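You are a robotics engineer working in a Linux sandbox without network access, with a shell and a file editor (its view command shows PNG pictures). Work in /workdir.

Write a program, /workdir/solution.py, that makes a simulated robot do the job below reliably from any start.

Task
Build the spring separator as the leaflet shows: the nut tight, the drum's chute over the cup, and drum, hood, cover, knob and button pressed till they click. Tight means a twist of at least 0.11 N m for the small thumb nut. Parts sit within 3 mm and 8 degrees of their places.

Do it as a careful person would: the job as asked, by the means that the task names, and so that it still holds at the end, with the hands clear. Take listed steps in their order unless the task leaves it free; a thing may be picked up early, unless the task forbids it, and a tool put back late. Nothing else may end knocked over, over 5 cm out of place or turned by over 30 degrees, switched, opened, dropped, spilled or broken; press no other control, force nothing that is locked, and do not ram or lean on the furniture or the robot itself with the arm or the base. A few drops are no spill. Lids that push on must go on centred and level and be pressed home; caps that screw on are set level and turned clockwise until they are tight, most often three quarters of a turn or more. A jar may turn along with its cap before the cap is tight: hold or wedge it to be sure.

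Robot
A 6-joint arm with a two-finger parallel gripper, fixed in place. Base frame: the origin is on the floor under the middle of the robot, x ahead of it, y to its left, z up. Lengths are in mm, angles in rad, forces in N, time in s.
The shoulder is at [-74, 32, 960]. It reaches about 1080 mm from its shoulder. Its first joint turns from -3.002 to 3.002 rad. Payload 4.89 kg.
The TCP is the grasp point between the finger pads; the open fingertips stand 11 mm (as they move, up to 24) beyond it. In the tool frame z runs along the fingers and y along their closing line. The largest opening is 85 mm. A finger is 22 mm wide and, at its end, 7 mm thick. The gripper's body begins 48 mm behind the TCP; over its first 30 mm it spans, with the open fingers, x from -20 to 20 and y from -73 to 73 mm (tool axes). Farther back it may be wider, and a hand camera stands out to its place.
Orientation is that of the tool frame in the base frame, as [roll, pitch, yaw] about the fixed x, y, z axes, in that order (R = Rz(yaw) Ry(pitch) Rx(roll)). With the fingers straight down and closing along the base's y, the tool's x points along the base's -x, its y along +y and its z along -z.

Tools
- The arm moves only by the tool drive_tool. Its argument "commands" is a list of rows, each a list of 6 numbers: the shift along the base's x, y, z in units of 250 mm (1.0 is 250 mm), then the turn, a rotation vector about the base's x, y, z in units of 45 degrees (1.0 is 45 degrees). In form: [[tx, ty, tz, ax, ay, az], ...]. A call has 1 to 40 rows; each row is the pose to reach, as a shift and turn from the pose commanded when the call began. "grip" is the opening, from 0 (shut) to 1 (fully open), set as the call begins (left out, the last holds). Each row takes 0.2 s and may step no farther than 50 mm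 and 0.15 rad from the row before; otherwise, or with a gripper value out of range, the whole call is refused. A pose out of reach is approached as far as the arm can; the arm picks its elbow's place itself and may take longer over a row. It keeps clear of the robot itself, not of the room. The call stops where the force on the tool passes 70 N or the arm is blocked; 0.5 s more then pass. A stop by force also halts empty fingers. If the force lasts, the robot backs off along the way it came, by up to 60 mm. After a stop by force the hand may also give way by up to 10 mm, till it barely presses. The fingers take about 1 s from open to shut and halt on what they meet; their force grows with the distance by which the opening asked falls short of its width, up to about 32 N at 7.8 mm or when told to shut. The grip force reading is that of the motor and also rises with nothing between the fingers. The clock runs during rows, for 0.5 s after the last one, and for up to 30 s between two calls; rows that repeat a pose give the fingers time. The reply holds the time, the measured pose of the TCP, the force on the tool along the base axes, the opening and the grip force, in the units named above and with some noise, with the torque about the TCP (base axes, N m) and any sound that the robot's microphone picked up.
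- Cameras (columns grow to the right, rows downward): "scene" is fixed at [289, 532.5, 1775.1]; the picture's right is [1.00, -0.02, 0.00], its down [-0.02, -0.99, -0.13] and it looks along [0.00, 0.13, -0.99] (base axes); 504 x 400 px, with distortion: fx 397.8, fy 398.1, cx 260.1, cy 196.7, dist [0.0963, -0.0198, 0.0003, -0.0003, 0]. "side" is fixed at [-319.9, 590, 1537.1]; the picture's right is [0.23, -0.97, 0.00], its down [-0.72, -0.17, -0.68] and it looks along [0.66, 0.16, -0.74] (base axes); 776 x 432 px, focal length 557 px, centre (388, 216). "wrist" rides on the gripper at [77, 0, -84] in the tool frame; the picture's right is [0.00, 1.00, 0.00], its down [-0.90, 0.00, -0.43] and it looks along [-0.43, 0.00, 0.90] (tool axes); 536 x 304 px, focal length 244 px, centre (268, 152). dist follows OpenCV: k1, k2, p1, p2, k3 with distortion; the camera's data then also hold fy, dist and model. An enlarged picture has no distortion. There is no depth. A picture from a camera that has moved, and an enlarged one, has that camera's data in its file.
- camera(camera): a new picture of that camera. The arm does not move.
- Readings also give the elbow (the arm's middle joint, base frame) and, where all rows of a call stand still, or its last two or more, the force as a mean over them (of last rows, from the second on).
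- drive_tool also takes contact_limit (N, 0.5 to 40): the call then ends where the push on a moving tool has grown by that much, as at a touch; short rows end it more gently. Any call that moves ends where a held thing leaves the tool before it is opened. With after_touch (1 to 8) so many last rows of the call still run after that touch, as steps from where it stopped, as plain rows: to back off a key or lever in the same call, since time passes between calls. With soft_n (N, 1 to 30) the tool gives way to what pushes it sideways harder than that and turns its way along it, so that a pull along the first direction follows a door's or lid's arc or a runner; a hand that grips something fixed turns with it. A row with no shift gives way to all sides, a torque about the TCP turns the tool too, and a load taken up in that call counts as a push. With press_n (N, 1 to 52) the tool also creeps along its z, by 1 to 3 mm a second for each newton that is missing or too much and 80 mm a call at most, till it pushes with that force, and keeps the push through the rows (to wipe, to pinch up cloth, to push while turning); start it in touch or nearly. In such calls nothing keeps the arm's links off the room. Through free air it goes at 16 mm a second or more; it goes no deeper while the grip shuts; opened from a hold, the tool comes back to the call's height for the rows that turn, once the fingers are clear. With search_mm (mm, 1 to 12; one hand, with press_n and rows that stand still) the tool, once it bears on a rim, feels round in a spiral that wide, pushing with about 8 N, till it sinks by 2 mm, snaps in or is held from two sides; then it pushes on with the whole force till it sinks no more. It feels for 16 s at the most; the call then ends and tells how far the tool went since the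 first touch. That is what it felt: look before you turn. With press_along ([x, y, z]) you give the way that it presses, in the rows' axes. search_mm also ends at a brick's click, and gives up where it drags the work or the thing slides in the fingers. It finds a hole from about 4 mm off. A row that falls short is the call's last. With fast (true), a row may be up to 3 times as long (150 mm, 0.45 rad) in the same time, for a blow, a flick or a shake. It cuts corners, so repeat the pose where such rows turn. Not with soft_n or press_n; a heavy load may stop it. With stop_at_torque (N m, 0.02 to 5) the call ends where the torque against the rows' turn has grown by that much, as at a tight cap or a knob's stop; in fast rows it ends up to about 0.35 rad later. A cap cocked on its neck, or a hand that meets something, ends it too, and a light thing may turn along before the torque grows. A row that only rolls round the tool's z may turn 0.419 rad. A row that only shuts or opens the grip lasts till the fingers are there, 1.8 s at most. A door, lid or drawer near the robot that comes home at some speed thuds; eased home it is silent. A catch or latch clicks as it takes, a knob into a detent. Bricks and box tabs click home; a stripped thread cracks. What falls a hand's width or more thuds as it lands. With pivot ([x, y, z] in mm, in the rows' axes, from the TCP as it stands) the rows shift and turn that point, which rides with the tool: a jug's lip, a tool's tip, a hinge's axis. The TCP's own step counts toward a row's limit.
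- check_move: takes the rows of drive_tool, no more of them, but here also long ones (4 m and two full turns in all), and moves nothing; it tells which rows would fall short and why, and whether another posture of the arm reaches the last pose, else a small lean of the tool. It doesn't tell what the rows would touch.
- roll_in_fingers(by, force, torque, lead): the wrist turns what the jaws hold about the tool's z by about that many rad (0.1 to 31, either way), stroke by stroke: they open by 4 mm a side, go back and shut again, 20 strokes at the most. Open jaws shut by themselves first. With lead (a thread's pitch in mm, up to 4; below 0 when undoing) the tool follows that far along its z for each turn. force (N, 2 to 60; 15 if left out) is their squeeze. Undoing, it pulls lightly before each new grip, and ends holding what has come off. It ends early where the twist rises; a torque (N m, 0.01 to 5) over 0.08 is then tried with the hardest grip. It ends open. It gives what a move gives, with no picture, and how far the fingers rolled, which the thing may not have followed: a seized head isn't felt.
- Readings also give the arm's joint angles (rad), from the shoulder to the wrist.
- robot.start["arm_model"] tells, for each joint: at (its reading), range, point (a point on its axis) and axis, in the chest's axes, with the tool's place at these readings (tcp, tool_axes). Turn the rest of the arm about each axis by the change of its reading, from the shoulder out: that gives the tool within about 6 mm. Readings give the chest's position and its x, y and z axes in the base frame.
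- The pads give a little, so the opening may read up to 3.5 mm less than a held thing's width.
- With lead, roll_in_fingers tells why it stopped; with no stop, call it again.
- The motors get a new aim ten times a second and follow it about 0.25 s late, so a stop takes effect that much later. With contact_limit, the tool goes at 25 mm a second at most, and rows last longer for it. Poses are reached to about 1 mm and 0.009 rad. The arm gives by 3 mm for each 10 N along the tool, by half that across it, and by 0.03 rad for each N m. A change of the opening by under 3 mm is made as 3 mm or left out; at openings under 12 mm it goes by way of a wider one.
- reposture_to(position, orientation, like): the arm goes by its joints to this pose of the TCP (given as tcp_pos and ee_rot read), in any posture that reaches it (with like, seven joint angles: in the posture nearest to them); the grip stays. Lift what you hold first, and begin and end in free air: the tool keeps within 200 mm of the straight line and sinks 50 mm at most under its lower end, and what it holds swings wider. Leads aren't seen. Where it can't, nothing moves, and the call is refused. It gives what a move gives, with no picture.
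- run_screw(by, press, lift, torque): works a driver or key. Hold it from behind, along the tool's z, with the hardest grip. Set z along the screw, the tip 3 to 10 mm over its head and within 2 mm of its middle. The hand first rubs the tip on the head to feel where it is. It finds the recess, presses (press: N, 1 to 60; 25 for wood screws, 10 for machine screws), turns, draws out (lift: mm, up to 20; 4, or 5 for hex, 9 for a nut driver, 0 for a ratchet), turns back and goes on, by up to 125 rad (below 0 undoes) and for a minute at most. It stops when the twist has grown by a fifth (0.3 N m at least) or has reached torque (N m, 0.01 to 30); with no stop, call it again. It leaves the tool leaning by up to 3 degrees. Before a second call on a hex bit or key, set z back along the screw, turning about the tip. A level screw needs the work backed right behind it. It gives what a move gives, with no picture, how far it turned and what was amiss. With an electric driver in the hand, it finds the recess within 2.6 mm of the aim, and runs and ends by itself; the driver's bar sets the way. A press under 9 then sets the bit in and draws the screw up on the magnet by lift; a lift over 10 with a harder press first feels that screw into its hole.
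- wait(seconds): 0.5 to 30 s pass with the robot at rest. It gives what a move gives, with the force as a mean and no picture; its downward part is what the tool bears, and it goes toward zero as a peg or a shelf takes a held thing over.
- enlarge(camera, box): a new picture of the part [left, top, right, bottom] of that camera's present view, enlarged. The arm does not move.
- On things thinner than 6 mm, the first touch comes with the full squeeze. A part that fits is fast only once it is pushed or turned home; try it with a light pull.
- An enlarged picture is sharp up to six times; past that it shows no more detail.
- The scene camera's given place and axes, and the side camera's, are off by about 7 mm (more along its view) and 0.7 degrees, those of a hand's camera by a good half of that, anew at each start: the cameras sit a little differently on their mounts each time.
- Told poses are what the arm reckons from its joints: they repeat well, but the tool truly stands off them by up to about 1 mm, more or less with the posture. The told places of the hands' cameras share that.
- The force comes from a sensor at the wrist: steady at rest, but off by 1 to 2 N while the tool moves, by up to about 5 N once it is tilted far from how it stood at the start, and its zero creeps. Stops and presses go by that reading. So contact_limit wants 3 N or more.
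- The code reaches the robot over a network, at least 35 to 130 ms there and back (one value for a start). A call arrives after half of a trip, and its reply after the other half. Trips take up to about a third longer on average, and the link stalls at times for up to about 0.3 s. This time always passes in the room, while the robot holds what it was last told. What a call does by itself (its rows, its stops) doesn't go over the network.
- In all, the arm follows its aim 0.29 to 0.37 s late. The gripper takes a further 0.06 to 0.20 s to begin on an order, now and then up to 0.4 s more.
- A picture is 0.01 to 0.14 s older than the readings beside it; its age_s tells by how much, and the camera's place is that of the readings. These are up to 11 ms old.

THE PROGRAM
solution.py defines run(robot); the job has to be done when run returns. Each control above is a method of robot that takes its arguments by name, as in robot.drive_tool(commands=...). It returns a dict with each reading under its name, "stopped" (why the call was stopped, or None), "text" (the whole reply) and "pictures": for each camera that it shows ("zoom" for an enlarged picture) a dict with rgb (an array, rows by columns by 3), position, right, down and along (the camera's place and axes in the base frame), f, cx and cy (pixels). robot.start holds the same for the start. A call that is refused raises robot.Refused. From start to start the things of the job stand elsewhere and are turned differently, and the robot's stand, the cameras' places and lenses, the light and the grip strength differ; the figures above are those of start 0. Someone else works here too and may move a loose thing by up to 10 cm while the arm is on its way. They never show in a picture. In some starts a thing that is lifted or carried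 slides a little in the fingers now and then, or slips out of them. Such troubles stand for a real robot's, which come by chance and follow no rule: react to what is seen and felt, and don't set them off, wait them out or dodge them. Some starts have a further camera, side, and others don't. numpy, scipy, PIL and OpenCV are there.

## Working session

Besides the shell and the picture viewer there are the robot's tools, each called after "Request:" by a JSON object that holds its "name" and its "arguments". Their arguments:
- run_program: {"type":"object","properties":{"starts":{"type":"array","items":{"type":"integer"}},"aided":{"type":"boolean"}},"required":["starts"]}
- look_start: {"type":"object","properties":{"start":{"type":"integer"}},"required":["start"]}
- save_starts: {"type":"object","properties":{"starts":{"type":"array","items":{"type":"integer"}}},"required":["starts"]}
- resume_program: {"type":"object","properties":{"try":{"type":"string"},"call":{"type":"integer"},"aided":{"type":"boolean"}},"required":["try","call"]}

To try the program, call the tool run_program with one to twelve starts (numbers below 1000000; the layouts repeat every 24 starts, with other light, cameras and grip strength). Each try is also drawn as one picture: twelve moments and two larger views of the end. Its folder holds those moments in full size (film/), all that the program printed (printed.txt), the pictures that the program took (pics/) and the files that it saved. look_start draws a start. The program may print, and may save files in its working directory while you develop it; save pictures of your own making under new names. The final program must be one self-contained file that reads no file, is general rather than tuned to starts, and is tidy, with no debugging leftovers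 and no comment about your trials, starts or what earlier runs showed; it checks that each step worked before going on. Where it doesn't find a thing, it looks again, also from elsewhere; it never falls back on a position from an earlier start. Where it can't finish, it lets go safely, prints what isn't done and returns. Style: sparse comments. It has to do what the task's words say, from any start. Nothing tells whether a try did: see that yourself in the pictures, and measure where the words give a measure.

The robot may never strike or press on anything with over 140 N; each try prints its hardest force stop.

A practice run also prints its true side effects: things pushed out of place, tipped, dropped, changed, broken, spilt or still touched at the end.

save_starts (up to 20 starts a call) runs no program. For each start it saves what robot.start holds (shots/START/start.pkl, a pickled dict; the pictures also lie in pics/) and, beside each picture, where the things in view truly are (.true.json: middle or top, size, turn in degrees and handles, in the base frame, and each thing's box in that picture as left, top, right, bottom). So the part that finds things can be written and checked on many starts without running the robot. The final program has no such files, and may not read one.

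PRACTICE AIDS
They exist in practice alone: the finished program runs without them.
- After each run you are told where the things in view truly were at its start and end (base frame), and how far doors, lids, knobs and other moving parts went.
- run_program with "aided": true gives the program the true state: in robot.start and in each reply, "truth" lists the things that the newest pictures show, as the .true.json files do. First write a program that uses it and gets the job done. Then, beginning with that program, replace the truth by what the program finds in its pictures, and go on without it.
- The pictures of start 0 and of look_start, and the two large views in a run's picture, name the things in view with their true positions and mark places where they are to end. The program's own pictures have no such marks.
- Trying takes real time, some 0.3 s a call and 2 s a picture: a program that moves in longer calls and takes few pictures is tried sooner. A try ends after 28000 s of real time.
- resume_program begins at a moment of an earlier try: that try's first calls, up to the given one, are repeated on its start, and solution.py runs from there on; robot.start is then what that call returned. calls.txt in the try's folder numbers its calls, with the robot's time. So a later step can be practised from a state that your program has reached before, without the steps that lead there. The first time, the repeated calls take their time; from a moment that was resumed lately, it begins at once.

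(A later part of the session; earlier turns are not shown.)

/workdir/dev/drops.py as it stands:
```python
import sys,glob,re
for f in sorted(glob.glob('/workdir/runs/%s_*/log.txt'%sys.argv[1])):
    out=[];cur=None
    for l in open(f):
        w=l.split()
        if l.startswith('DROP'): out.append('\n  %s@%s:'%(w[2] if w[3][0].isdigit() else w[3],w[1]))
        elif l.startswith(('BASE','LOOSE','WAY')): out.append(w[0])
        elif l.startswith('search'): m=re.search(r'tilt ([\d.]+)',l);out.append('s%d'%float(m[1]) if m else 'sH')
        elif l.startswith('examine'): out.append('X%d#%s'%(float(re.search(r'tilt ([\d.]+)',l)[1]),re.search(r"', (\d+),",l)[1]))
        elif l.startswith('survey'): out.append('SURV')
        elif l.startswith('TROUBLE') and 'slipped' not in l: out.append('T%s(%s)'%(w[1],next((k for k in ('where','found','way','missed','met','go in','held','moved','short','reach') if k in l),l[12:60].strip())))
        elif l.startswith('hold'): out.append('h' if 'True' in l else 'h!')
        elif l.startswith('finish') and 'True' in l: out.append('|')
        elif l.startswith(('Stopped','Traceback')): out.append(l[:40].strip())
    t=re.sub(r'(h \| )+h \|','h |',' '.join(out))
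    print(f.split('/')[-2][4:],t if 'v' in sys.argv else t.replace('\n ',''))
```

```bash
cd /workdir && python dev/drops.py 020
```

```text
start504 SURV  disc@34: s0 X10#48 h h |  rotor@98: s180 T110(way) T113(way) T116(way) T119(way) T122(way) T125(way) T128(way) T131(way) T134(way) T137(way) T140(way) T143(way) T146(way) T149(way) T152(way) T155(way) T158(way) T161(way) T164(way) T167(way) Stopped: there is no way to take the rot
start505 SURV  disc@34: s0 h | WAY h  rotor@94: s0 h |  nut@137: s180 h h h | h h |  button@270: s0 h |  knob@317: s0 X0#333 h | h T380(where) s90 h h |  cup@442: s0 h | h  drum@499: sH |  ring@543: s180 h h h |  hood@617: s180 h h h h |  hopper@714: s63 h h h |
start506 SURV T60(where) s0  disc@78: s0 X9#92 h h h h |  nut@193: s0 X152#208 h h h | BASE h h | WAY h  battery@328: s90 X91#342 h T365(where) s90 h h |  knob@447: s90 X86#465 h h | h  cover@533: SURV s90 h h | h h  drum@664: SURV s90 h h h |  ring@759: s0 X27#773 h h |  hood@823: sH | h |
start508 SURV  disc@34: s0 X0#48 h |  rotor@83: s0 X33#97 h h |  battery@175: s0 X0#190 h |  battery@225: s90 h h |  button@287: s90 X104#303 T305(way) X104#312 T314(way) X104#321 T323(way) X104#330 T332(way) X67#339 T341(way) X67#348 T350(way) X104#357 T359(way) X107#366 T368(way) T371(way) T374(way) T377(way) T380(way) T383(way) T386(way) T389(way) T392(way) T395(way) T398(way) T401(way) T404(way) Stopped: there is no way to take the but
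start509 SURV h | T48(where) s0  rotor@66: s0 h |  nut@113: s180 X179#128 h h h h |  battery@212: s90 h h |  battery@270: s90 h h | WAY h h h | h h |  hopper@561: s0 h |
start512 SURV  disc@34: s0 X10#48 h h |  rotor@98: s180 X16#112 h h | WAY T150(way)  nut@163: s0 h | BASE h h |  battery@233: s90 h h |  button@294: SURV T351(found) SURV T406(found) SURV T461(found) SURV T516(found) SURV T571(found) SURV T626(found) SURV T681(found) SURV T736(found) SURV T791(found) SURV T846(found) SURV T901(found) SURV T956(found) SURV T1011(found) SURV T1066(found) SURV T1121(found) SURV T1176(found) SURV T1231(found) SURV T1286(found) SURV T1341(found) SURV T1396(found) Stopped: the button was not found. Not d
```

```bash
cd /workdir && cat mk.sh && wc -l src/*.py && cat src/a_geom.py src/c_arm.py
```

```text
#!/bin/bash
cd /workdir; cat src/*.py "$@" > solution.py && python -c "import solution"
  233 src/a_geom.py
  281 src/b_vision.py
  206 src/c_arm.py
  102 src/d_room.py
  280 src/e_find.py
  136 src/f_steps.py
  170 src/g_plan.py
  628 src/h_job.py
 2036 total
"""Builds the spring separator: finds each part, fits its outline, places it and checks it."""
from copy import copy
from functools import cached_property

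import cv2
import numpy as np
from scipy.optimize import linear_sum_assignment
from scipy.spatial.transform import Rotation

X, Y, Z = np.eye(3)
PI = np.pi
ALL_WAYS = np.arange(36) * PI / 18


class Trouble(Exception):
    """A step did not work; it may be tried again."""


# ---------------------------------------------------------------- poses

def unit(v):
    return v / np.maximum(np.linalg.norm(v, axis=-1, keepdims=True), 1e-9)


def wrap(a, period=2 * PI):
    return (a + period / 2) % period - period / 2


def turn(v):
    return Rotation.from_rotvec(v).as_matrix()


def turn_between(a, b):
    axis = np.cross(a, b)
    return turn(unit(axis) * np.arctan2(np.linalg.norm(axis), a @ b))


def pose(p=(0, 0, 0), R=np.eye(3)):
    T = np.eye(4)
    T[:3, :3], T[:3, 3] = R, p
    return T


def inverse(T):
    return pose(-T[:3, :3].T @ T[:3, 3], T[:3, :3].T)


def apply(T, points):
    return np.asarray(points, float) @ T[:3, :3].T + T[:3, 3]


def shifted(T, by):
    return pose(T[:3, 3] + by, T[:3, :3])


def spin_between(A, B):
    return Rotation.from_matrix(B[:3, :3] @ A[:3, :3].T).as_rotvec()


def between(A, B, share):
    return pose(A[:3, 3] + (B[:3, 3] - A[:3, 3]) * share, turn(spin_between(A, B) * share) @ A[:3, :3])


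def apart(a, b):
    """The distance between two points as seen from above."""
    return np.linalg.norm(a[:2] - b[:2])


def spun(T, angles):
    """The pose turned about the vertical through its origin."""
    return [pose(T[:3, 3], turn(Z * a) @ T[:3, :3]) for a in angles]


def is_upright(T):
    return T[2, 2] > .65


def is_on_end(T):
    return abs(T[2, 2]) > .65


def heading(v):
    return np.arctan2(v[1], v[0])


def level(a):
    return np.array([np.cos(a), np.sin(a), 0.])


def angle(a, b):
    return np.arccos(np.clip(a @ b, -1, 1))


def tool_axes(yaw, tilt=0.):
    """The camera's side faces yaw; with tilt > 0 the fingers point that way too."""
    return turn(Z * yaw) @ np.diag([1., -1, -1]) @ turn(Y * tilt)


def reach_out(width):
    """How far the fingertips stand beyond the TCP."""
    return np.interp(width, [0, 22, 34, 44, 52, 60, 68, 76, 85],
                     [24.3, 24.6, 24.2, 23.2, 22, 20.4, 18.2, 15.4, 11.6])


# ---------------------------------------------------------------- shapes (mm, origin under the middle)

def circle(r, z, x=0., y=0., n=48):
    a = np.arange(n) * 2 * PI / n
    return np.c_[x + r * np.cos(a), y + r * np.sin(a), np.full(n, float(z))]


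def lathe(profile, x=0., y=0.):
    return np.vstack([circle(r, z, x, y) for r, z in profile])


def block(xs, ys, zs, bevel=0.):
    corners = np.array([[x, y, z] for x in xs for y in ys for z in zs], float)
    if not bevel:
        return corners
    inward = -np.sign(corners - corners.mean(0)) * bevel
    return np.vstack([corners + inward * k for k in [*(1 - np.eye(3)), np.full(3, .42)]])


def square(hx, hy, z, x=0., y=0.):
    return np.array([[x - hx, y - hy, z], [x + hx, y - hy, z], [x + hx, y + hy, z], [x - hx, y + hy, z]], float)


def wall(a, b, top):
    return np.array([[*a, .3], [*b, .3], [*b, top], [*a, top]])


class Shape:
    """Convex solids, whose outlines are seen, and edge loops with the side they face (None: outward)."""

    def __init__(self, solids, loops=(), clear=(), piled=False):
        self.solids, self.loops, self.clear, self.piled = solids, loops, clear, piled
        self.bodies = [*solids, *clear]
        self.points = np.vstack(self.bodies)
        low, high = self.points.min(0), self.points.max(0)
        self.height = high[2]
        self.middle = Z * (low[2] + high[2]) / 2
        self.span = 2 * np.linalg.norm(self.points - self.middle, axis=1).max()

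    def at(self, T):
        return [apply(T, body) for body in self.bodies]


SPINDLE, CUP_RING, HOLDER = (-62., 5.), (6.1, 5.1), (78.4, 18.15)
RUN_PIN, SPEED_PIN = (28.2, -43.), (78.4, -42.05)
WELLS = [(78.4, 1.85), (78.4, 34.45)]
DECK = 41.6


def on_deck(profile, at):
    return lathe([(r, DECK + z) for r, z in profile], *at)


PIN = [(3, 0), (3, 8.4), (2, 9.4)]
BASE = Shape(
    [block((-110, 110), (-60, 60), (1.5, DECK), 2.4),
     on_deck([(26.1, 0), (26.1, 4.7)], CUP_RING),
     block((61.55, 95.25), (-14.85, 51.15), (DECK, DECK + 13.3)),
     on_deck(PIN, RUN_PIN), on_deck(PIN, SPEED_PIN),
     on_deck([(6, 0), (6, 9.1), (5, 10.1)], SPINDLE),
     block((-64.95, -59.05), (2.05, 7.95), (DECK + 10, DECK + 23.6)),
     on_deck([(3, 23.6), (3, 34.7), (2, 35.7)], SPINDLE)],
    [(circle(23.2, DECK + 4.7, *CUP_RING), Z), (circle(2, DECK + 35.7, *SPINDLE), Z),
     *[(circle(2, DECK + 9.4, *pin), Z) for pin in (RUN_PIN, SPEED_PIN)],
     *[(circle(14.25, DECK + 13.3, *well), Z) for well in WELLS]],
    piled=True)


def round_shape(profiles, tops=(), bottoms=()):
    return Shape([lathe(p) for p in profiles],
                 [(circle(r, z), Z) for r, z in tops] + [(circle(r, z), -Z) for r, z in bottoms])


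CHUTE = apply(pose((32.3, 0, 60), turn(Y * .36)), block((0, 21.7), (-10.2, 10.2), (-8, 0)))
CORNERS = square(20.8, 36.8, 0)[:, :2]

SHAPES = {
    'disc': round_shape([[(25.5, 0), (25.5, 8.4), (23.85, 10)]], [(6.5, 10)], [(7, 0)]),
    'rotor': Shape([lathe([(21.9, 1), (21.9, 5)]), lathe([(8.35, 0), (8.35, 14.25)]),
                    block((-21.45, 21.45), (-1.92, 1.92), (5, 11)),
                    block((-1.92, 1.92), (-21.45, 21.45), (5, 11))],
                   [(square(3.6, 3.6, 14.25), Z), (circle(8.35, 14.25), Z), (square(3.6, 3.6, 0), -Z)]),
    'nut': round_shape([[(10.85, 4), (11.35, 4.5), (11.35, 13), (10.85, 14)], [(7.2, 0), (7.2, 4)]],
                       [(3.25, 14)], [(3.25, 0), (7, 0)]),
    'battery': Shape([lathe([(13.03, 0), (13.03, 46.9), (12.03, 48.1)]), lathe([(3.3, 48.1), (3.3, 50)])],
                     [(circle(12.03, 48.1), Z), (circle(13, 32.4), None), (circle(13, 46.6), None)]),
    'button': round_shape([[(8.53, 0), (8.53, 13.1), (7, 14.6)]], [(7, 14.6)], [(3.2, 0)]),
    'knob': round_shape([[(11, 0), (11, 16.15), (9.52, 17.6)]], [(9.52, 17.6)], [(3.2, 0)]),
    'cover': Shape([block((-21, 21), (-37, 37), (0, 54), .8)],
                   [(square(20.6, 36.6, 54), Z), (square(20.6, 36.6, 0), -Z), (square(17.8, 33.8, 0), -Z),
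                    *[(wall(a, b, 51), unit(np.r_[a + b, 0])) for a, b in zip(CORNERS, np.roll(CORNERS, 1, 0))]]),
    'cup': round_shape([[(22.33, .5), (22.33, 35.5), (21.4, 36)]], [(19.3, 36)]),
    'drum': Shape([CHUTE], [(circle(r, z), side) for r in (26.33, 29.52) for z, side in ((0, -Z), (72, Z))],
                  [lathe([(29.52, 0), (29.52, 72)])]),
    'ring': round_shape([[(29.55, 8), (29.55, 17.1), (28.55, 18.1)], [(24.6, 0), (25.6, 1), (25.6, 8)]],
                        [(20.45, 18.1)], [(20.45, 0)]),
    'hood': round_shape([[(29.5, 8), (29.5, 19.05), (28.5, 20.05)], [(18.8, 0), (19.8, 1), (19.8, 8)]],
                        [(11.63, 20.05)], [(11.65, 0), (19, 0)]),
    'hopper': round_shape([[(15.8, 12), (25.15, 27.3), (25.15, 36.6)], [(11.1, 0), (11.1, 12)]],
                          [(22, 36.6), (25.15, 36.6)], [(8, 0), (11, 0)]),
}
SHAPES['base'] = BASE


def strayed(A, B):
    """How far two poses of the base differ at its corners, as seen from above."""
    return max(apart(a, b) for a, b in zip(*(apply(T, square(110, 60, 0)) for T in (A, B))))


def kind_of(name):
    return name.split()[-1]


def shape_of(name):
    return SHAPES[kind_of(name)]


def pad(width, side):
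    a = np.linspace(0, PI / 2, 6)
    tip = reach_out(width)
    edge = [(k * (6.15 + 4.75 * np.cos(b)), tip - 4.75 * (1 - np.sin(b))) for k in (-1, 1) for b in a]
    edge += [(10.9, tip - 38), (-10.9, tip - 38)]
    return np.array([(x, side * (width / 2 + y), z) for x, z in edge for y in (0, 6.55)])


def finger_back(width, side):
    tip, half = reach_out(width), width / 2
    return np.vstack([block((-9, 9), (side * (half + 6), side * (half + 14)), (tip - 30, tip - 5)),
                      block((-18, 18), (side * half, side * (half + 32)), (tip - 60, tip - 42))])


# ---------------------------------------------------------------- the arm

class Kinematics:
    """Closed-form kinematics of the arm in its elbow-up posture."""

    def __init__(self, start):
        model = start['arm_model']
        used = [0, 1, 3, 4, 5, 6]
        point = np.array(model['point'])[used]
        axis = np.array(model['axis'])[used]
        self.range = np.array(model['range'])[used]
        self.origin = point[0] + np.array(start['chest position'])

        def across(a, b):
            return np.linalg.norm(np.cross(b - a, axis[1]))
        self.upper, self.fore = across(point[1], point[2]), across(point[2], point[3])
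        self.side = (point[4] - point[0]) @ axis[1]
        self.fore_side = (point[3] - point[0]) @ axis[1]
        self.link = abs((point[5] - point[4]) @ axis[4])
        self.hand = abs((np.array(model['tcp']) - point[4]) @ axis[5])

    def joints(self, T):
        """Joint angles for poses, and the reach that is left over (mm; below 0: out of reach)."""
        x, z = T[..., :3, 0], T[..., :3, 2]
        wrist = T[..., :3, 3] - self.hand * z - self.origin
        far = np.maximum(np.hypot(wrist[..., 0], wrist[..., 1]), self.side + 1)
        q1 = np.arctan2(wrist[..., 1], wrist[..., 0]) - np.arcsin(self.side / far)
        out = np.stack([np.cos(q1), np.sin(q1), 0 * q1], -1)
        left = np.cross(Z, out)
        u = unit(np.cross(z, left))
        end = wrist - self.link * u
        r, h = (end * out).sum(-1), end[..., 2]
        d = np.hypot(r, h)
        q3 = np.arccos(np.clip((d * d - self.upper ** 2 - self.fore ** 2) / (2 * self.upper * self.fore), -1, 1))
        q2 = np.arctan2(r, h) - np.arctan2(self.fore * np.sin(q3), self.upper + self.fore * np.cos(q3))
        q4 = q2 + q3 + np.arctan2(u[..., 2], (u * out).sum(-1))
        q5 = np.arccos(np.clip((z * left).sum(-1), -1, 1))
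        q6 = np.arctan2((x * np.cross(u, z)).sum(-1), -(x * u).sum(-1))
        q = np.stack([q1, q2, q3, q4, q5, q6], -1)
        within = np.all((q > self.range[:, 0] + .06) & (q < self.range[:, 1] - .06), -1) & (np.sin(q5) > .35)
        spare = self.upper + self.fore - d
        return q, np.where(within | (spare < 2), spare, -50.)

    def chain(self, q):
        """The tool's pose and the centres of elbow and wrist joints."""
        out = level(q[0])
        left = np.cross(Z, out)
        pitch = q[3] - q[1] - q[2]
        u = out * np.cos(pitch) + Z * np.sin(pitch)
        elbow = self.origin + self.fore_side * left + self.upper * (out * np.sin(q[1]) + Z * np.cos(q[1]))
        first = elbow + self.fore * (out * np.sin(q[1] + q[2]) + Z * np.cos(q[1] + q[2]))
        second = first + (self.side - self.fore_side) * left
        third = second + self.link * u
        z = left * np.cos(q[4]) + np.cross(left, u) * np.sin(q[4])
        x = -u * np.cos(q[5]) + np.cross(u, z) * np.sin(q[5])
        return pose(third + self.hand * z, np.stack([x, np.cross(z, x), z], 1)), (elbow, first, second, third)

    def balls(self, T):
        """Balls (x, y, z, radius) that cover forearm and wrist."""
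        _, (elbow, first, second, third) = self.chain(self.joints(T)[0])
        left, u = unit(second - first), unit(third - second)
        centres = [elbow + (first - elbow) * t for t in np.linspace(0, 1, 8)]
        centres += [first - 25 * left, (first + second) / 2, second, second - 25 * u, (second + third) / 2, third]
        return np.c_[centres, np.full(len(centres), 54.)]


def hand_balls(width):
    """Balls (x, y, z, radius) that cover fingers, gripper and camera, in the tool frame."""
    tip, half = reach_out(width), width / 2
    balls = []
    for s in (-1, 1):
        balls += [(x, s * (half + 3.3), tip - d, 3.5) for x in (-7.5, -2.5, 2.5, 7.5) for d in (3.5, 9, 15, 22, 29, 35)]
        balls += [(x, s * (half + 9.5), tip - d, 5) for x in (-4, 4) for d in (10, 17, 24, 32)]
        knuckle = np.array([0, s * (half + 21), tip - 50])
        top = np.array([0, s * np.interp(width, [0, 44, 85], [54, 61, 63]), np.interp(width, [0, 85], [-65, -88])])
        balls += [(*(knuckle + (top - knuckle) * t + X * x), 12) for t in (0, .33, .67, 1) for x in (-6, 6)]
        balls += [(x, s * (half + 7), tip - 48, 9) for x in (-11, 0, 11)]
        balls += [(0, s * 22, -76, 25)]
    balls += [(0, 0, -z, 42) for z in (112, 135, 160, 185, 210)]
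    balls += [(-40, 0, -z, 21) for z in (98, 112)] + [(84, 0, -100, 24), (55, 0, -113, 14)]
    return np.array(balls)


def placed_balls(T, balls):
    return np.c_[apply(T, balls[:, :3]), balls[:, 3]]


class Arm:
    """Moves the tool and keeps track of the commanded pose."""
    MOUNT = pose((77.2, 0, -84.45), turn(-Y * np.radians(25.5)) @ turn(Z * PI / 2))

    def __init__(self, robot):
        self.robot = robot
        self.kin = Kinematics(robot.start)
        self.reading = robot.start
        self.aim, self.calm = self.tool, 1
        self.sounds = ''
        self.mount = self.MOUNT
        told = View(robot.start['pictures']['wrist']).told
        self.offsets = [(told @ inverse(self.MOUNT))[:3, 3] - self.tool[:3, 3]]
        self.lens = {name: View(picture) for name, picture in robot.start['pictures'].items()}

    @property
    def tool(self):
        return pose(self.reading['tcp_pos'], Rotation.from_euler('xyz', self.reading['ee_rot']).as_matrix())

    @property
    def width(self):
        return self.reading['gripper_width']

    def call(self, control, **arguments):
        try:
            return getattr(self.robot, control)(**arguments)
        except self.robot.Refused as refusal:
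            raise Trouble(refusal) from None

    def act(self, control, **arguments):
        """Runs a control and keeps its readings; returns why it stopped, or None."""
        self.reading = self.call(control, **arguments)
        self.sounds += ' '.join(line for line in self.reading['text'].splitlines() if line.startswith('heard'))
        return self.reading['stopped']

    def follow(self, poses, **options):
        """Drives through the poses; returns why it stopped, or None."""
        while poses:
            start, rows = self.aim, []
            for T in poses[:40]:
                spin = spin_between(start, T)
                if rows and np.linalg.norm(spin) > 2.6:
                    break
                rows.append([float(v) for v in np.r_[(T[:3, 3] - start[:3, 3]) / 250, spin / (PI / 4)]])
            stopped = self.act('drive_tool', commands=rows, **options)
            aim, poses = poses[len(rows) - 1], poses[len(rows):]
            miss = np.linalg.norm(self.tool[:3, 3] - aim[:3, 3])
            # Rows count from the commanded pose, which can only be told from where the tool stands.
            self.calm = 0 if stopped or miss > 1.6 or 'press_n' in options else self.calm + 1
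            self.aim = between(aim, self.tool, max(1 / max(self.calm, 1), .2))
            if stopped or (miss > (9 if poses else 20) and 'press_n' not in options):
                return stopped or 'the arm fell short'
        return None

    def press(self, force, rows=4, **options):
        return self.follow([self.aim] * rows, press_n=force, press_along=[0., 0., -1.], **options)

    def roll(self, **options):
        self.act('roll_in_fingers', **options)
        self.aim, self.calm = self.tool, 0

    def line(self, T, step=40., start=None):
        start = self.aim if start is None else start
        steps = np.linalg.norm(T[:3, 3] - start[:3, 3]) / step, np.linalg.norm(spin_between(start, T)) / .13, 1
        n = int(np.ceil(max(steps)))
        return [between(start, T, k / n) for k in range(1, n + 1)]

    def swing(self, start, T):
        """Poses along the straight way in joint space."""
        q0, q1 = self.kin.joints(start)[0], self.kin.joints(T)[0]
        fine = [self.kin.chain(q0 + (q1 - q0) * t)[0] for t in np.linspace(0, 1, 200)]
        poses, last = [], start
        for now, then in zip(fine[1:], fine[2:]):
            spin = np.arccos(np.clip((np.trace(then[:3, :3] @ last[:3, :3].T) - 1) / 2, -1, 1))
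            if np.linalg.norm(then[:3, 3] - last[:3, 3]) > 40 or spin > .135:
                poses.append(now)
                last = now
        return poses + [T]

    def go(self, T, step=40., settle=1, **options):
        return self.follow(self.line(T, step) + [T] * settle, **options)

    def grip(self, width):
        return self.follow([self.aim], grip=float(np.clip(width / 85, 0, 1)))

    def bulk(self):
        """Solids that cover the arm and the hand as they stand."""
        balls = np.vstack([self.kin.balls(self.tool), placed_balls(self.tool, hand_balls(self.width))[::3]])
        return [ball[:3] + unit(block(*[(-1, 0, 1)] * 3)) * (ball[3] + 20) for ball in balls]

    def look(self, points=None, camera='wrist', margin=1.25):
        """A picture, enlarged to frame the points."""
        lens = self.lens[camera]
        if camera == 'wrist':
            lens.T = self.tool @ self.mount
        box = None
        if points is not None:
            points = np.asarray(points, float).reshape(-1, 3)
            uv = np.clip(lens.project(points), 0, lens.size)
            low, high = uv.min(0), uv.max(0)
            share = max(((high - low) * margin / lens.size).max(), lens.scale(points.mean(0)) / 4.5)
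            half = lens.size / 2 * np.clip(share, 1 / 6, 1)
            middle = np.clip((low + high) / 2, half, lens.size - half)
            box = [float(v) for v in np.clip(np.r_[middle - half, middle + half], 0, np.tile(lens.size, 2))]
        reply = self.call('enlarge', camera=camera, box=box) if box else self.call('camera', camera=camera)
        view = View(next(iter(reply['pictures'].values())))
        if camera != 'wrist':
            view.T = lens.T @ inverse(lens.told) @ view.told
            return view
        view.tool = view.told @ inverse(self.MOUNT)
        if len(self.offsets) < 5:
            self.offsets.append(view.tool[:3, 3] - self.tool[:3, 3])
        view.tool = shifted(view.tool, -np.mean(self.offsets, 0))
        view.T = view.tool @ self.mount
        view.width = self.width
        view.hand = [apply(view.tool, solid(self.width, side)) for solid in (pad, finger_back) for side in (-1, 1)]
        return view
```

```bash
cd /workdir && cat src/d_room.py src/f_steps.py
```

```text
# ---------------------------------------------------------------- what is in the way

def prisms(shape, T):
    """Upright prisms (side normals, offsets, top) that hold the shape's solids."""
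    flat = T[:3, 0] if abs(T[2, 2]) > .7 else T[:3, 2]
    normals = np.array([level(heading(flat) + k * PI / 8)[:2] for k in range(16)])
    return [(normals, (s[:, :2] @ normals.T).max(0), s[:, 2].max()) for s in shape.at(T)]


class Chart:
    """A grid over the table."""

    def __init__(self, middle, half, cell):
        self.low, self.cell = np.asarray(middle[:2]) - half, cell
        axis = np.arange(0, 2 * half, cell)
        self.xy = np.stack(np.meshgrid(axis, axis), -1) + self.low

    def points(self, z):
        return np.concatenate([self.xy, np.full(self.xy.shape[:2] + (1,), z)], -1)

    def index(self, points):
        return (np.asarray(points)[..., :2] - self.low) / self.cell

    def read(self, image, points):
        at = np.clip(np.round(self.index(points)).astype(int), 0, len(self.xy) - 1)
        return image[at[..., 1], at[..., 0]]


class Room:
    """The table, the base, the parts, the leaflet and other people's things."""
    CLUTTER_TOP, LEAFLET_SLOPE = 50., np.radians(62)

    def __init__(self):
        self.table = self.base = None
        self.loose = {}
        self.built = {}
        self.chart = self.clutter = self.leaflet = None

    def things(self, skip=None):
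        yield BASE, self.base
        for name, T in self.built.items():
            if name != skip:
                yield shape_of(name), self.base @ T
        for name, T in self.loose.items():
            if name != skip:
                yield shape_of(name), T

    def bodies(self):
        return [body for shape, T in self.things() for body in shape.at(T)]

    def on_base(self, base, skip=None):
        """The solids of the built parts, for this pose of the base."""
        return [body for name, T in self.built.items() if name != skip for body in shape_of(name).at(base @ T)]

    def is_over_base(self, point):
        return bool(np.all(abs(apply(inverse(self.base), point)[:2]) < [110, 60]))

    def distance(self, point, skip=None):
        """How far the nearest known thing is from a point."""
        return min(np.hypot(max((normals @ point[:2] - offsets).max(), 0), max(point[2] - top, 0))
                   for shape, T in self.things(skip) for normals, offsets, top in prisms(shape, T))

    def is_twin(self, name, T):
        """Whether another part of the same kind is known to be where this one seems to be."""
        return any(shape is shape_of(name) and apart(apply(P, shape.middle), apply(T, shape.middle)) < 12
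                   for shape, P in self.things(name))

    def hiding(self, view, name, T):
        """The solids that may stand between the camera and a part."""
        points = apply(T, shape_of(name).points)
        middle, near = apply(T, shape_of(name).middle), []

        def away(solid, origin):
            return np.linalg.norm((solid - origin)[..., :2], axis=-1)
        for shape, P in self.things(name):
            for solid in (apply(P, s) for s in shape.solids):
                inside = away(solid, middle).max() < away(points, middle).max() + 1
                if not inside and away(solid, view.eye).min() < away(middle, view.eye):
                    near.append(solid)
        return near

    def gaps(self, balls, skip=None):
        """For sets of balls (..., n, 4), the least gaps: to known things, to their sides, and to foreign things."""
        xy, z, r = balls[..., :2], balls[..., 2], balls[..., 3]
        lowest = (z - r).min()
        under = (z - r - self.table).min(-1)
        beside = np.full(under.shape, 99.)
        for shape, T in self.things(skip):
            for normals, offsets, top in prisms(shape, T):
                if top > lowest - 30:
                    out, over = (xy @ normals.T - offsets).max(-1), z - top
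                    gap = np.where((out > 0) & (over > 0), np.hypot(out, over), np.maximum(out, over)) - r
                    under = np.minimum(under, gap.min(-1))
                    beside = np.minimum(beside, np.where(out > -r, gap, 99).min(-1))
        if self.chart is None:
            return under, beside, np.full(under.shape, 99.)
        height = z - self.table
        low = np.hypot(self.chart.read(self.clutter, xy), np.maximum(height - self.CLUTTER_TOP, 0))
        tall = height * np.cos(self.LEAFLET_SLOPE) + self.chart.read(self.leaflet, xy) * np.sin(self.LEAFLET_SLOPE)
        return under, beside, (np.minimum(low, tall) - r).min(-1)


# ---------------------------------------------------------------- the steps and how to hold their parts

class Step:
    """One part's step; lengths in mm, heights from the deck.

    seat: its height when home; entry: where it first meets its mate; rest: how far short of
    home it stops before it is pressed or screwed; tips, width: where and how wide it is held;
    pusher: the opening with which the fingertips press on its top; turns: its equal headings.
    """

    def __init__(self, name, at, seat, entry, tips, width, mate=None, rest=0., pusher=None, turns=0, hover=(0, 0)):
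        self.name, self.at, self.seat, self.entry, self.rest = name, at, seat, entry, rest
        self.tips, self.width, self.mate, self.pusher, self.turns = tips, width, mate, pusher, turns
        self.hover = np.r_[hover, entry - seat + 30]
        self.kind = kind_of(name)
        self.shape = SHAPES[self.kind]
        self.home = pose((*at, DECK + seat))

    def is_home(self, T, above):
        """Whether a pose in the base's frame is the part's home, or at most so far above it."""
        twist = wrap(heading(T[:3, 0]), 2 * PI / self.turns) if self.turns else 0
        return (apart(T[:3, 3], self.home[:3, 3]) < 2.8 and -3 < T[2, 3] - self.home[2, 3] < above
                and max(abs(twist), angle(T[:3, 2], Z)) < np.radians(7))


STEPS = [
    Step('disc', SPINDLE, 0, 36, 2, 51),
    Step('rotor', SPINDLE, 10.1, 36, 1.8, 43, turns=4),
    Step('nut', SPINDLE, 24.1, 36, 3.5, 22.6, rest=6),
    Step('rear battery', WELLS[1], 0, 13.5, 24, 26, hover=(40, 0)),
    Step('front battery', WELLS[0], 0, 13.5, 24, 26, hover=(40, 0)),
    Step('button', RUN_PIN, 0, 9.5, 3, 17, rest=2, pusher=0),
    Step('knob', SPEED_PIN, 0, 9.5, 4, 22, rest=2, pusher=0, hover=(10, -25)),
    Step('cover', HOLDER, 0, 50, 26, 42, rest=2, pusher=14, turns=2),
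    Step('cup', CUP_RING, 0, 5, 15, 44),
    Step('drum', SPINDLE, 0, 38, 46, 59.2, mate='disc', rest=2, pusher=49.5, turns=1),
    Step('ring', SPINDLE, 64.2, 72.5, 9.5, 59.1, mate='drum'),
    Step('hood', SPINDLE, 74.3, 82.5, 9.5, 59.1, mate='ring', rest=2, pusher=36),
    Step('hopper', SPINDLE, 82.4, 94.5, 23, 50, mate='hood'),
]


class Grasp:
    """The tool's pose in the part's frame, and the width that it grips."""

    def __init__(self, T, width, lean, cost=0., axial=False):
        self.T, self.width, self.lean, self.axial = T, width, lean, axial
        self.cost = cost

    @property
    def opening(self):
        return min(self.width + 15, 85)

    @property
    def release(self):
        return min(self.width + 7, 85)


def upright_grasps(step, leaning=False):
    grasps = []
    for tilt in np.radians([0, -8, 8, -16, 16, -24, 24, -32, 32, -44, -56]):
        if step.kind == 'cover':
            ways = [(0, 74), (PI, 74), (PI / 2, 42), (-PI / 2, 42)]
        elif step.kind == 'drum':
            ways = [(k * PI + a, step.width) for k in (0, 1) for a in (0, -.25, .25, -.5, .5)]
        elif step.kind == 'rotor':
            ways = [(k * PI / (6 if leaning else 2), step.width) for k in range(12 if leaning else 4)]
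        else:
            ways = [(0, step.width)]
        for yaw, width in ways:
            R = tool_axes(yaw, tilt)
            point = Z * (step.tips + 4.75 + 3 * abs(np.sin(tilt)))
            inner = np.array([-5 * np.sin(tilt), 0, reach_out(width) - 4.75])
            grasps.append(Grasp(pose(point - R @ inner, R), width, tilt, 14 * tilt ** 2 + 2 * abs(tilt)))
    return grasps


def upward(T):
    """The way up in a lying part's frame, square to its axis."""
    return unit(T[2, :3] * [1, 1, 0])


def side_grasps(step, T, leans, low=False):
    """Grasps on a lying part, the hand leaning towards the part's top by the given angles."""
    up, height = upward(T), step.shape.height
    width = step.width if step.kind != 'cover' else 74. if abs(up[0]) > .7 else 42.
    if step.kind in ('drum', 'cover'):
        places = [({'drum': 25., 'cover': 30.}[step.kind], 10.)]
    elif step.kind == 'hopper':
        places, width = ([(2., 5.)], 22.2) if low else ([(30., 8.), (30., 4.)], width)
    else:
        places = [(height * .5, 5.), (height * (.35 if low else .65), 4.), (height * (.3 if low else .7), 1.)]
    grasps = []
    for lean in leans:
        z = -(up * np.cos(lean) + Z * np.sin(lean))
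        for y in (np.cross(up, Z), np.cross(Z, up)):
            R = np.stack([np.cross(y, z), y, z], 1)
            grasps += [Grasp(pose(Z * along - z * (reach_out(width) - deep), R), width, lean, 2 * rank, axial=True)
                       for rank, (along, deep) in enumerate(places)]
    return grasps


def end_grasps(step, T, leans):
    """Grasps on both ends of a lying part, the hand leaning sideways by the given angles."""
    if step.kind not in ('battery', 'cover', 'cup', 'drum'):
        return []
    up, width = upward(T), step.shape.height
    top = Z * width / 2 + up * (step.shape.bodies[-1 if step.kind == 'drum' else 0] @ up).max()
    ways = [(-(up * np.cos(lean) + np.cross(up, Z) * np.sin(lean)), y, lean) for lean in leans for y in (Z, -Z)]
    return [Grasp(pose(top - z * (reach_out(width) - 15), np.stack([np.cross(y, z), y, z], 1)), width, lean, 2, True)
            for z, y, lean in ways]


class Hold:
    """A part in the fingers: its pose in the tool's frame, and where it was taken from."""

    def __init__(self, step, grasp, T, origin):
        self.step, self.grasp, self.T, self.origin = step, grasp, T, origin


def fit_held(view, held, span):
    """Fits a held part that may have slid by span mm; returns how well it is seen, and its pose."""
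    shape, frame, expected = held.step.shape, view.tool[:3, :3], view.tool @ held.T
    spin = .04 if held.step.turns and is_upright(expected) else .01
    if span:
        pivot = apply(view.tool, Z * (reach_out(held.grasp.width) - 6))
        tries = [pose(pivot, turn(frame[:, 1] * pitch)) @ pose(-pivot) @ expected
                 for pitch in (0, -.1, .1, -.2, .2, -.35, .35)]
        tries = [slide_search(view, shape, T, [frame[:, 0], frame[:, 2]], span)[0] for T in tries]
        spread, reaches = [3, .4, 3, .005, .06, spin], (12, 8, 5, 3, 2, 2)
    else:
        tries, spread, reaches = [expected], [.6, .4, .3, .005, .01, spin], (6, 4, 3, 2, 2)
    fits = [refine([view], shape, T, spread, frame, reaches=reaches) for T in tries]
    return max(((support(view, shape, T, within=2), T) for T in fits), key=lambda found: found[0])
```

```bash
cd /workdir && cat src/g_plan.py
```

```text
# ---------------------------------------------------------------- planning

class Planner:
    """Chooses grasps, places and ways that are within reach and clear of other things."""

    def __init__(self, kin, room):
        self.kin, self.room = kin, room
        self.moved = set()
        self.failed = []

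    def outward(self, point):
        return heading(point - self.kin.origin)

    def within_reach(self, T):
        inward = -level(self.outward(T[:3, 3]))
        for _ in range(60):
            if self.kin.joints(T)[1] > 8:
                break
            T = shifted(T, inward * 6)
        return T

    def gaps(self, tools, hand, skip):
        return self.room.gaps(np.array([np.vstack([placed_balls(T, hand), self.kin.balls(T)]) for T in tools]), skip)

    def costs(self, tools, width, skip=None):
        """What speaks against each tool pose; infinite where it is out of reach or blocked."""
        tools = np.array(tools)
        q, spare = self.kin.joints(tools)
        for way in (Z, -tools[:, :3, 2]):
            back = tools.copy()
            back[:, :3, 3] += 60 * way
            spare = np.minimum(spare, self.kin.joints(back)[1])
        cost = np.full(len(tools), np.inf)
        good = np.flatnonzero(spare > 4)
        if len(good):
            least, beside, foreign = self.gaps(tools[good], hand_balls(width), skip)
            cost[good] = (np.where(least < .8, np.inf, 0) + 6 * np.exp(-beside / 5) + np.exp(-beside / 20)
                          + 3 * np.exp(-np.maximum(foreign, -4) / 5) + np.maximum(-foreign - 4, 0) / 2
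                          + 4 * np.exp(-spare[good] / 12)
                          + .08 * q[good, 5] ** 2 + 2 * np.exp((abs(q[good, 5]) - 3) / .08))
        for T in self.failed:
            alike = np.einsum('nij,ij->n', tools[:, :3, :3], T[:3, :3]) > 2.9
            cost += 4 * (alike & (np.linalg.norm(tools[:, :3, 3] - T[:3, 3], axis=1) < 15))
        return cost

    def best_pick(self, step, T, grasp):
        starts = [T @ S for S in spun(pose(), ALL_WAYS if is_on_end(T) and not step.turns else [0])]
        cost = self.costs([S @ grasp.T for S in starts], grasp.opening, step.name)
        return cost.min(), starts[cost.argmin()]

    def cheapest(self, step, T, grasps, goals):
        """The cheapest (cost, grasp, part's pose now, its goal) among the choices."""
        best = (np.inf, None, None, None)
        for grasp in grasps:
            if goals and grasp.cost < best[0]:
                pick, start = self.best_pick(step, T, grasp)
                if pick + grasp.cost < best[0]:
                    put = self.costs([G @ grasp.T for G, _ in goals], grasp.release, step.name)
                    put = put + [extra for _, extra in goals]
                    if pick + put.min() + grasp.cost < best[0]:
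                        best = (pick + put.min() + grasp.cost, grasp, start, goals[put.argmin()][0])
        return best

    def free_spots(self, step, count=7):
        """Clear places on the table, well within reach, each with its cost."""
        room = self.room
        xy = Chart(room.base[:3, 3], 400, 20).xy.reshape(-1, 2)
        under, beside, foreign = room.gaps(np.c_[xy, np.tile([room.table + 5, 0], (len(xy), 1))][:, None], step.name)
        clear = np.minimum(beside, foreign) * (under > 0) - step.shape.span / 2
        far = np.linalg.norm(xy - self.kin.origin[:2], axis=1)
        cost = 4 * np.exp(-clear / 15) + (np.maximum(abs(far - 680) - 90, 0) / 60) ** 2
        cost = np.where(clear > 8, cost + np.linalg.norm(xy - room.base[:2, 3], axis=1) / 300, np.inf)
        spots = []
        while len(spots) < count and np.isfinite(cost.min()):
            i = cost.argmin()
            spots.append((xy[i], cost[i]))
            cost[np.linalg.norm(xy - xy[i], axis=1) < 55] = np.inf
        return spots

    def places(self, step, R):
        """Poses with their costs for the part on the free spots, in the stance R."""
        return [(resting(step.shape, turn(Z * a) @ R, xy, self.room.table), cost)
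                for xy, cost in self.free_spots(step) for a in ALL_WAYS[::2]]

    def next_move(self, step, T, due=True):
        """Whether the part goes home next, or else to a better place or stance; and that move."""
        if not is_upright(T):
            return False, self.tipping(step, T) if is_on_end(T) else self.raising(step, T)
        leaning = angle(T[:3, 2], Z) > .07
        grasps, due = upright_grasps(step, leaning), due and not leaning
        ways = np.arange(step.turns) * 2 * PI / step.turns if step.turns else ALL_WAYS
        homes = [(home, 0.) for home in spun(self.room.base @ step.home, ways) if due]
        direct = self.cheapest(step, T, grasps[:1] if step.kind == 'nut' else grasps, homes)
        here = min(self.best_pick(step, T, grasp)[0] for grasp in grasps if grasp.lean == 0)
        if direct[1] and (abs(direct[1].lean) < .3 or here < 4 or step.name in self.moved):
            return True, direct
        aside = self.cheapest(step, T, grasps, self.places(step, np.eye(3)))
        return (False, aside) if aside[1] else (due, direct)

    def in_the_way(self, step):
        """The nearest neighbour that keeps the hand from the part and can be moved aside, or None."""
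        loose = self.room.loose

        def gap(other):
            points = [apply(loose[s.name], s.shape.points)[:, :2] for s in (step, other)]
            return np.linalg.norm(points[0][:, None] - points[1], axis=2).min()
        others = [other for other in STEPS if other.name in loose.keys() - self.moved - {step.name} and gap(other) < 90]
        cleared = Planner(self.kin, copy(self.room))
        cleared.room.loose = {name: T for name, T in loose.items() if name not in [other.name for other in others]}
        if not cleared.next_move(step, loose[step.name])[1][1]:
            return None
        return next((other for other in sorted(others, key=gap)
                     if self.next_move(other, loose[other.name], False)[1][1]), None)

    def raising(self, step, T):
        """The move that stands a lying part up, or that first turns it so that it can be."""
        leans = side_grasps(step, T, np.radians([45, 52, 38, 58, 32]))
        for grasp in leans:
            grasp.cost += 8 * (grasp.lean - PI / 4) ** 2
        raised = self.cheapest(step, T, leans, self.places(step, np.eye(3)))
        if raised[0] < 9 or (raised[1] and step.name in self.moved):
            return raised
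        lying = self.places(step, T[:3, :3])
        then = np.min([self.costs([G @ grasp.T for G, _ in lying] or [T], grasp.opening, step.name)
                       for grasp in leans[:6]], 0)
        tilts = np.radians([0, 12, -12, 24, -24, 36, -36, 48, -48, 60, -60])
        grasps = side_grasps(step, T, tilts) + end_grasps(step, T, tilts)
        for grasp in grasps:
            grasp.cost += 3 * grasp.lean ** 2
        aside = self.cheapest(step, T, grasps, [(G, a + b) for (G, a), b in zip(lying, then) if np.isfinite(b)])
        return aside if aside[1] else raised

    def tipping(self, step, T):
        """The move that lays a part on its side that stands on its head."""
        sides = [R for R, _ in stances(step.kind, True) if not is_on_end(R)] or [ON_SIDE]
        sides += [R @ turn(Z * PI) for R in sides if step.turns == 2]
        return min((self.cheapest(step, T, side_grasps(step, pose(R=R), np.radians([-45, -55, -35]), low=True),
                                  self.places(step, R)) for R in sides), key=lambda move: move[0])

    def press_pose(self, step, goal, R):
        """The pose, with axes near R, in which the fingertips bear on the part's top."""
        tools = []
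        for S in [R, *(tool_axes(yaw, tilt) for yaw in ALL_WAYS[::3] for tilt in (0, .2, .4))]:
            tip = [-np.clip(S[2, 0] * 60, -6.15, 6.15), 0, reach_out(step.pusher) - 4.75]
            tools.append(pose(goal[:3, 3] + Z * (step.shape.height + 4.75) - S @ tip, S))
        turned = np.array([np.linalg.norm(spin_between(tools[0], T)) for T in tools])
        return tools[np.argmin(self.costs(tools, step.pusher, step.name) + 5 * (turned > .01) + turned)]

    def base_shift(self, step):
        """The shift of the base, over free table, that lets the hand stand upright over the step's home."""
        room = self.room
        point = (room.base @ step.home @ upright_grasps(step)[0].T)[:3, 3] + Z * 60
        out = self.outward(point)
        tool = pose(point, tool_axes(out + PI))
        if self.kin.joints(tool)[1] > 5:
            return None
        short = apart(self.within_reach(tool)[:3, 3], point) + 6
        others = [apply(T, shape_of(name).points) for name, T in room.loose.items()]
        others = np.vstack([*others, room.chart.points(room.table)[room.clutter == 0]])

        def room_left(shift):
            local = [apply(inverse(shifted(room.base, shift * t)), others) for t in (.25, .5, .75, 1)]
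            return min((abs(np.array(local)[..., :2]) - [110, 60]).max(-1).min(), 15)
        shifts = [-level(out + a) * short / np.cos(a) for a in (0, .2, -.2, .4, -.4, .6, -.6, .8, -.8)]
        shift = max(shifts, key=room_left)
        if room_left(shift) < 2:
            raise Trouble('there is no room to slide the base within reach')
        return shift
```

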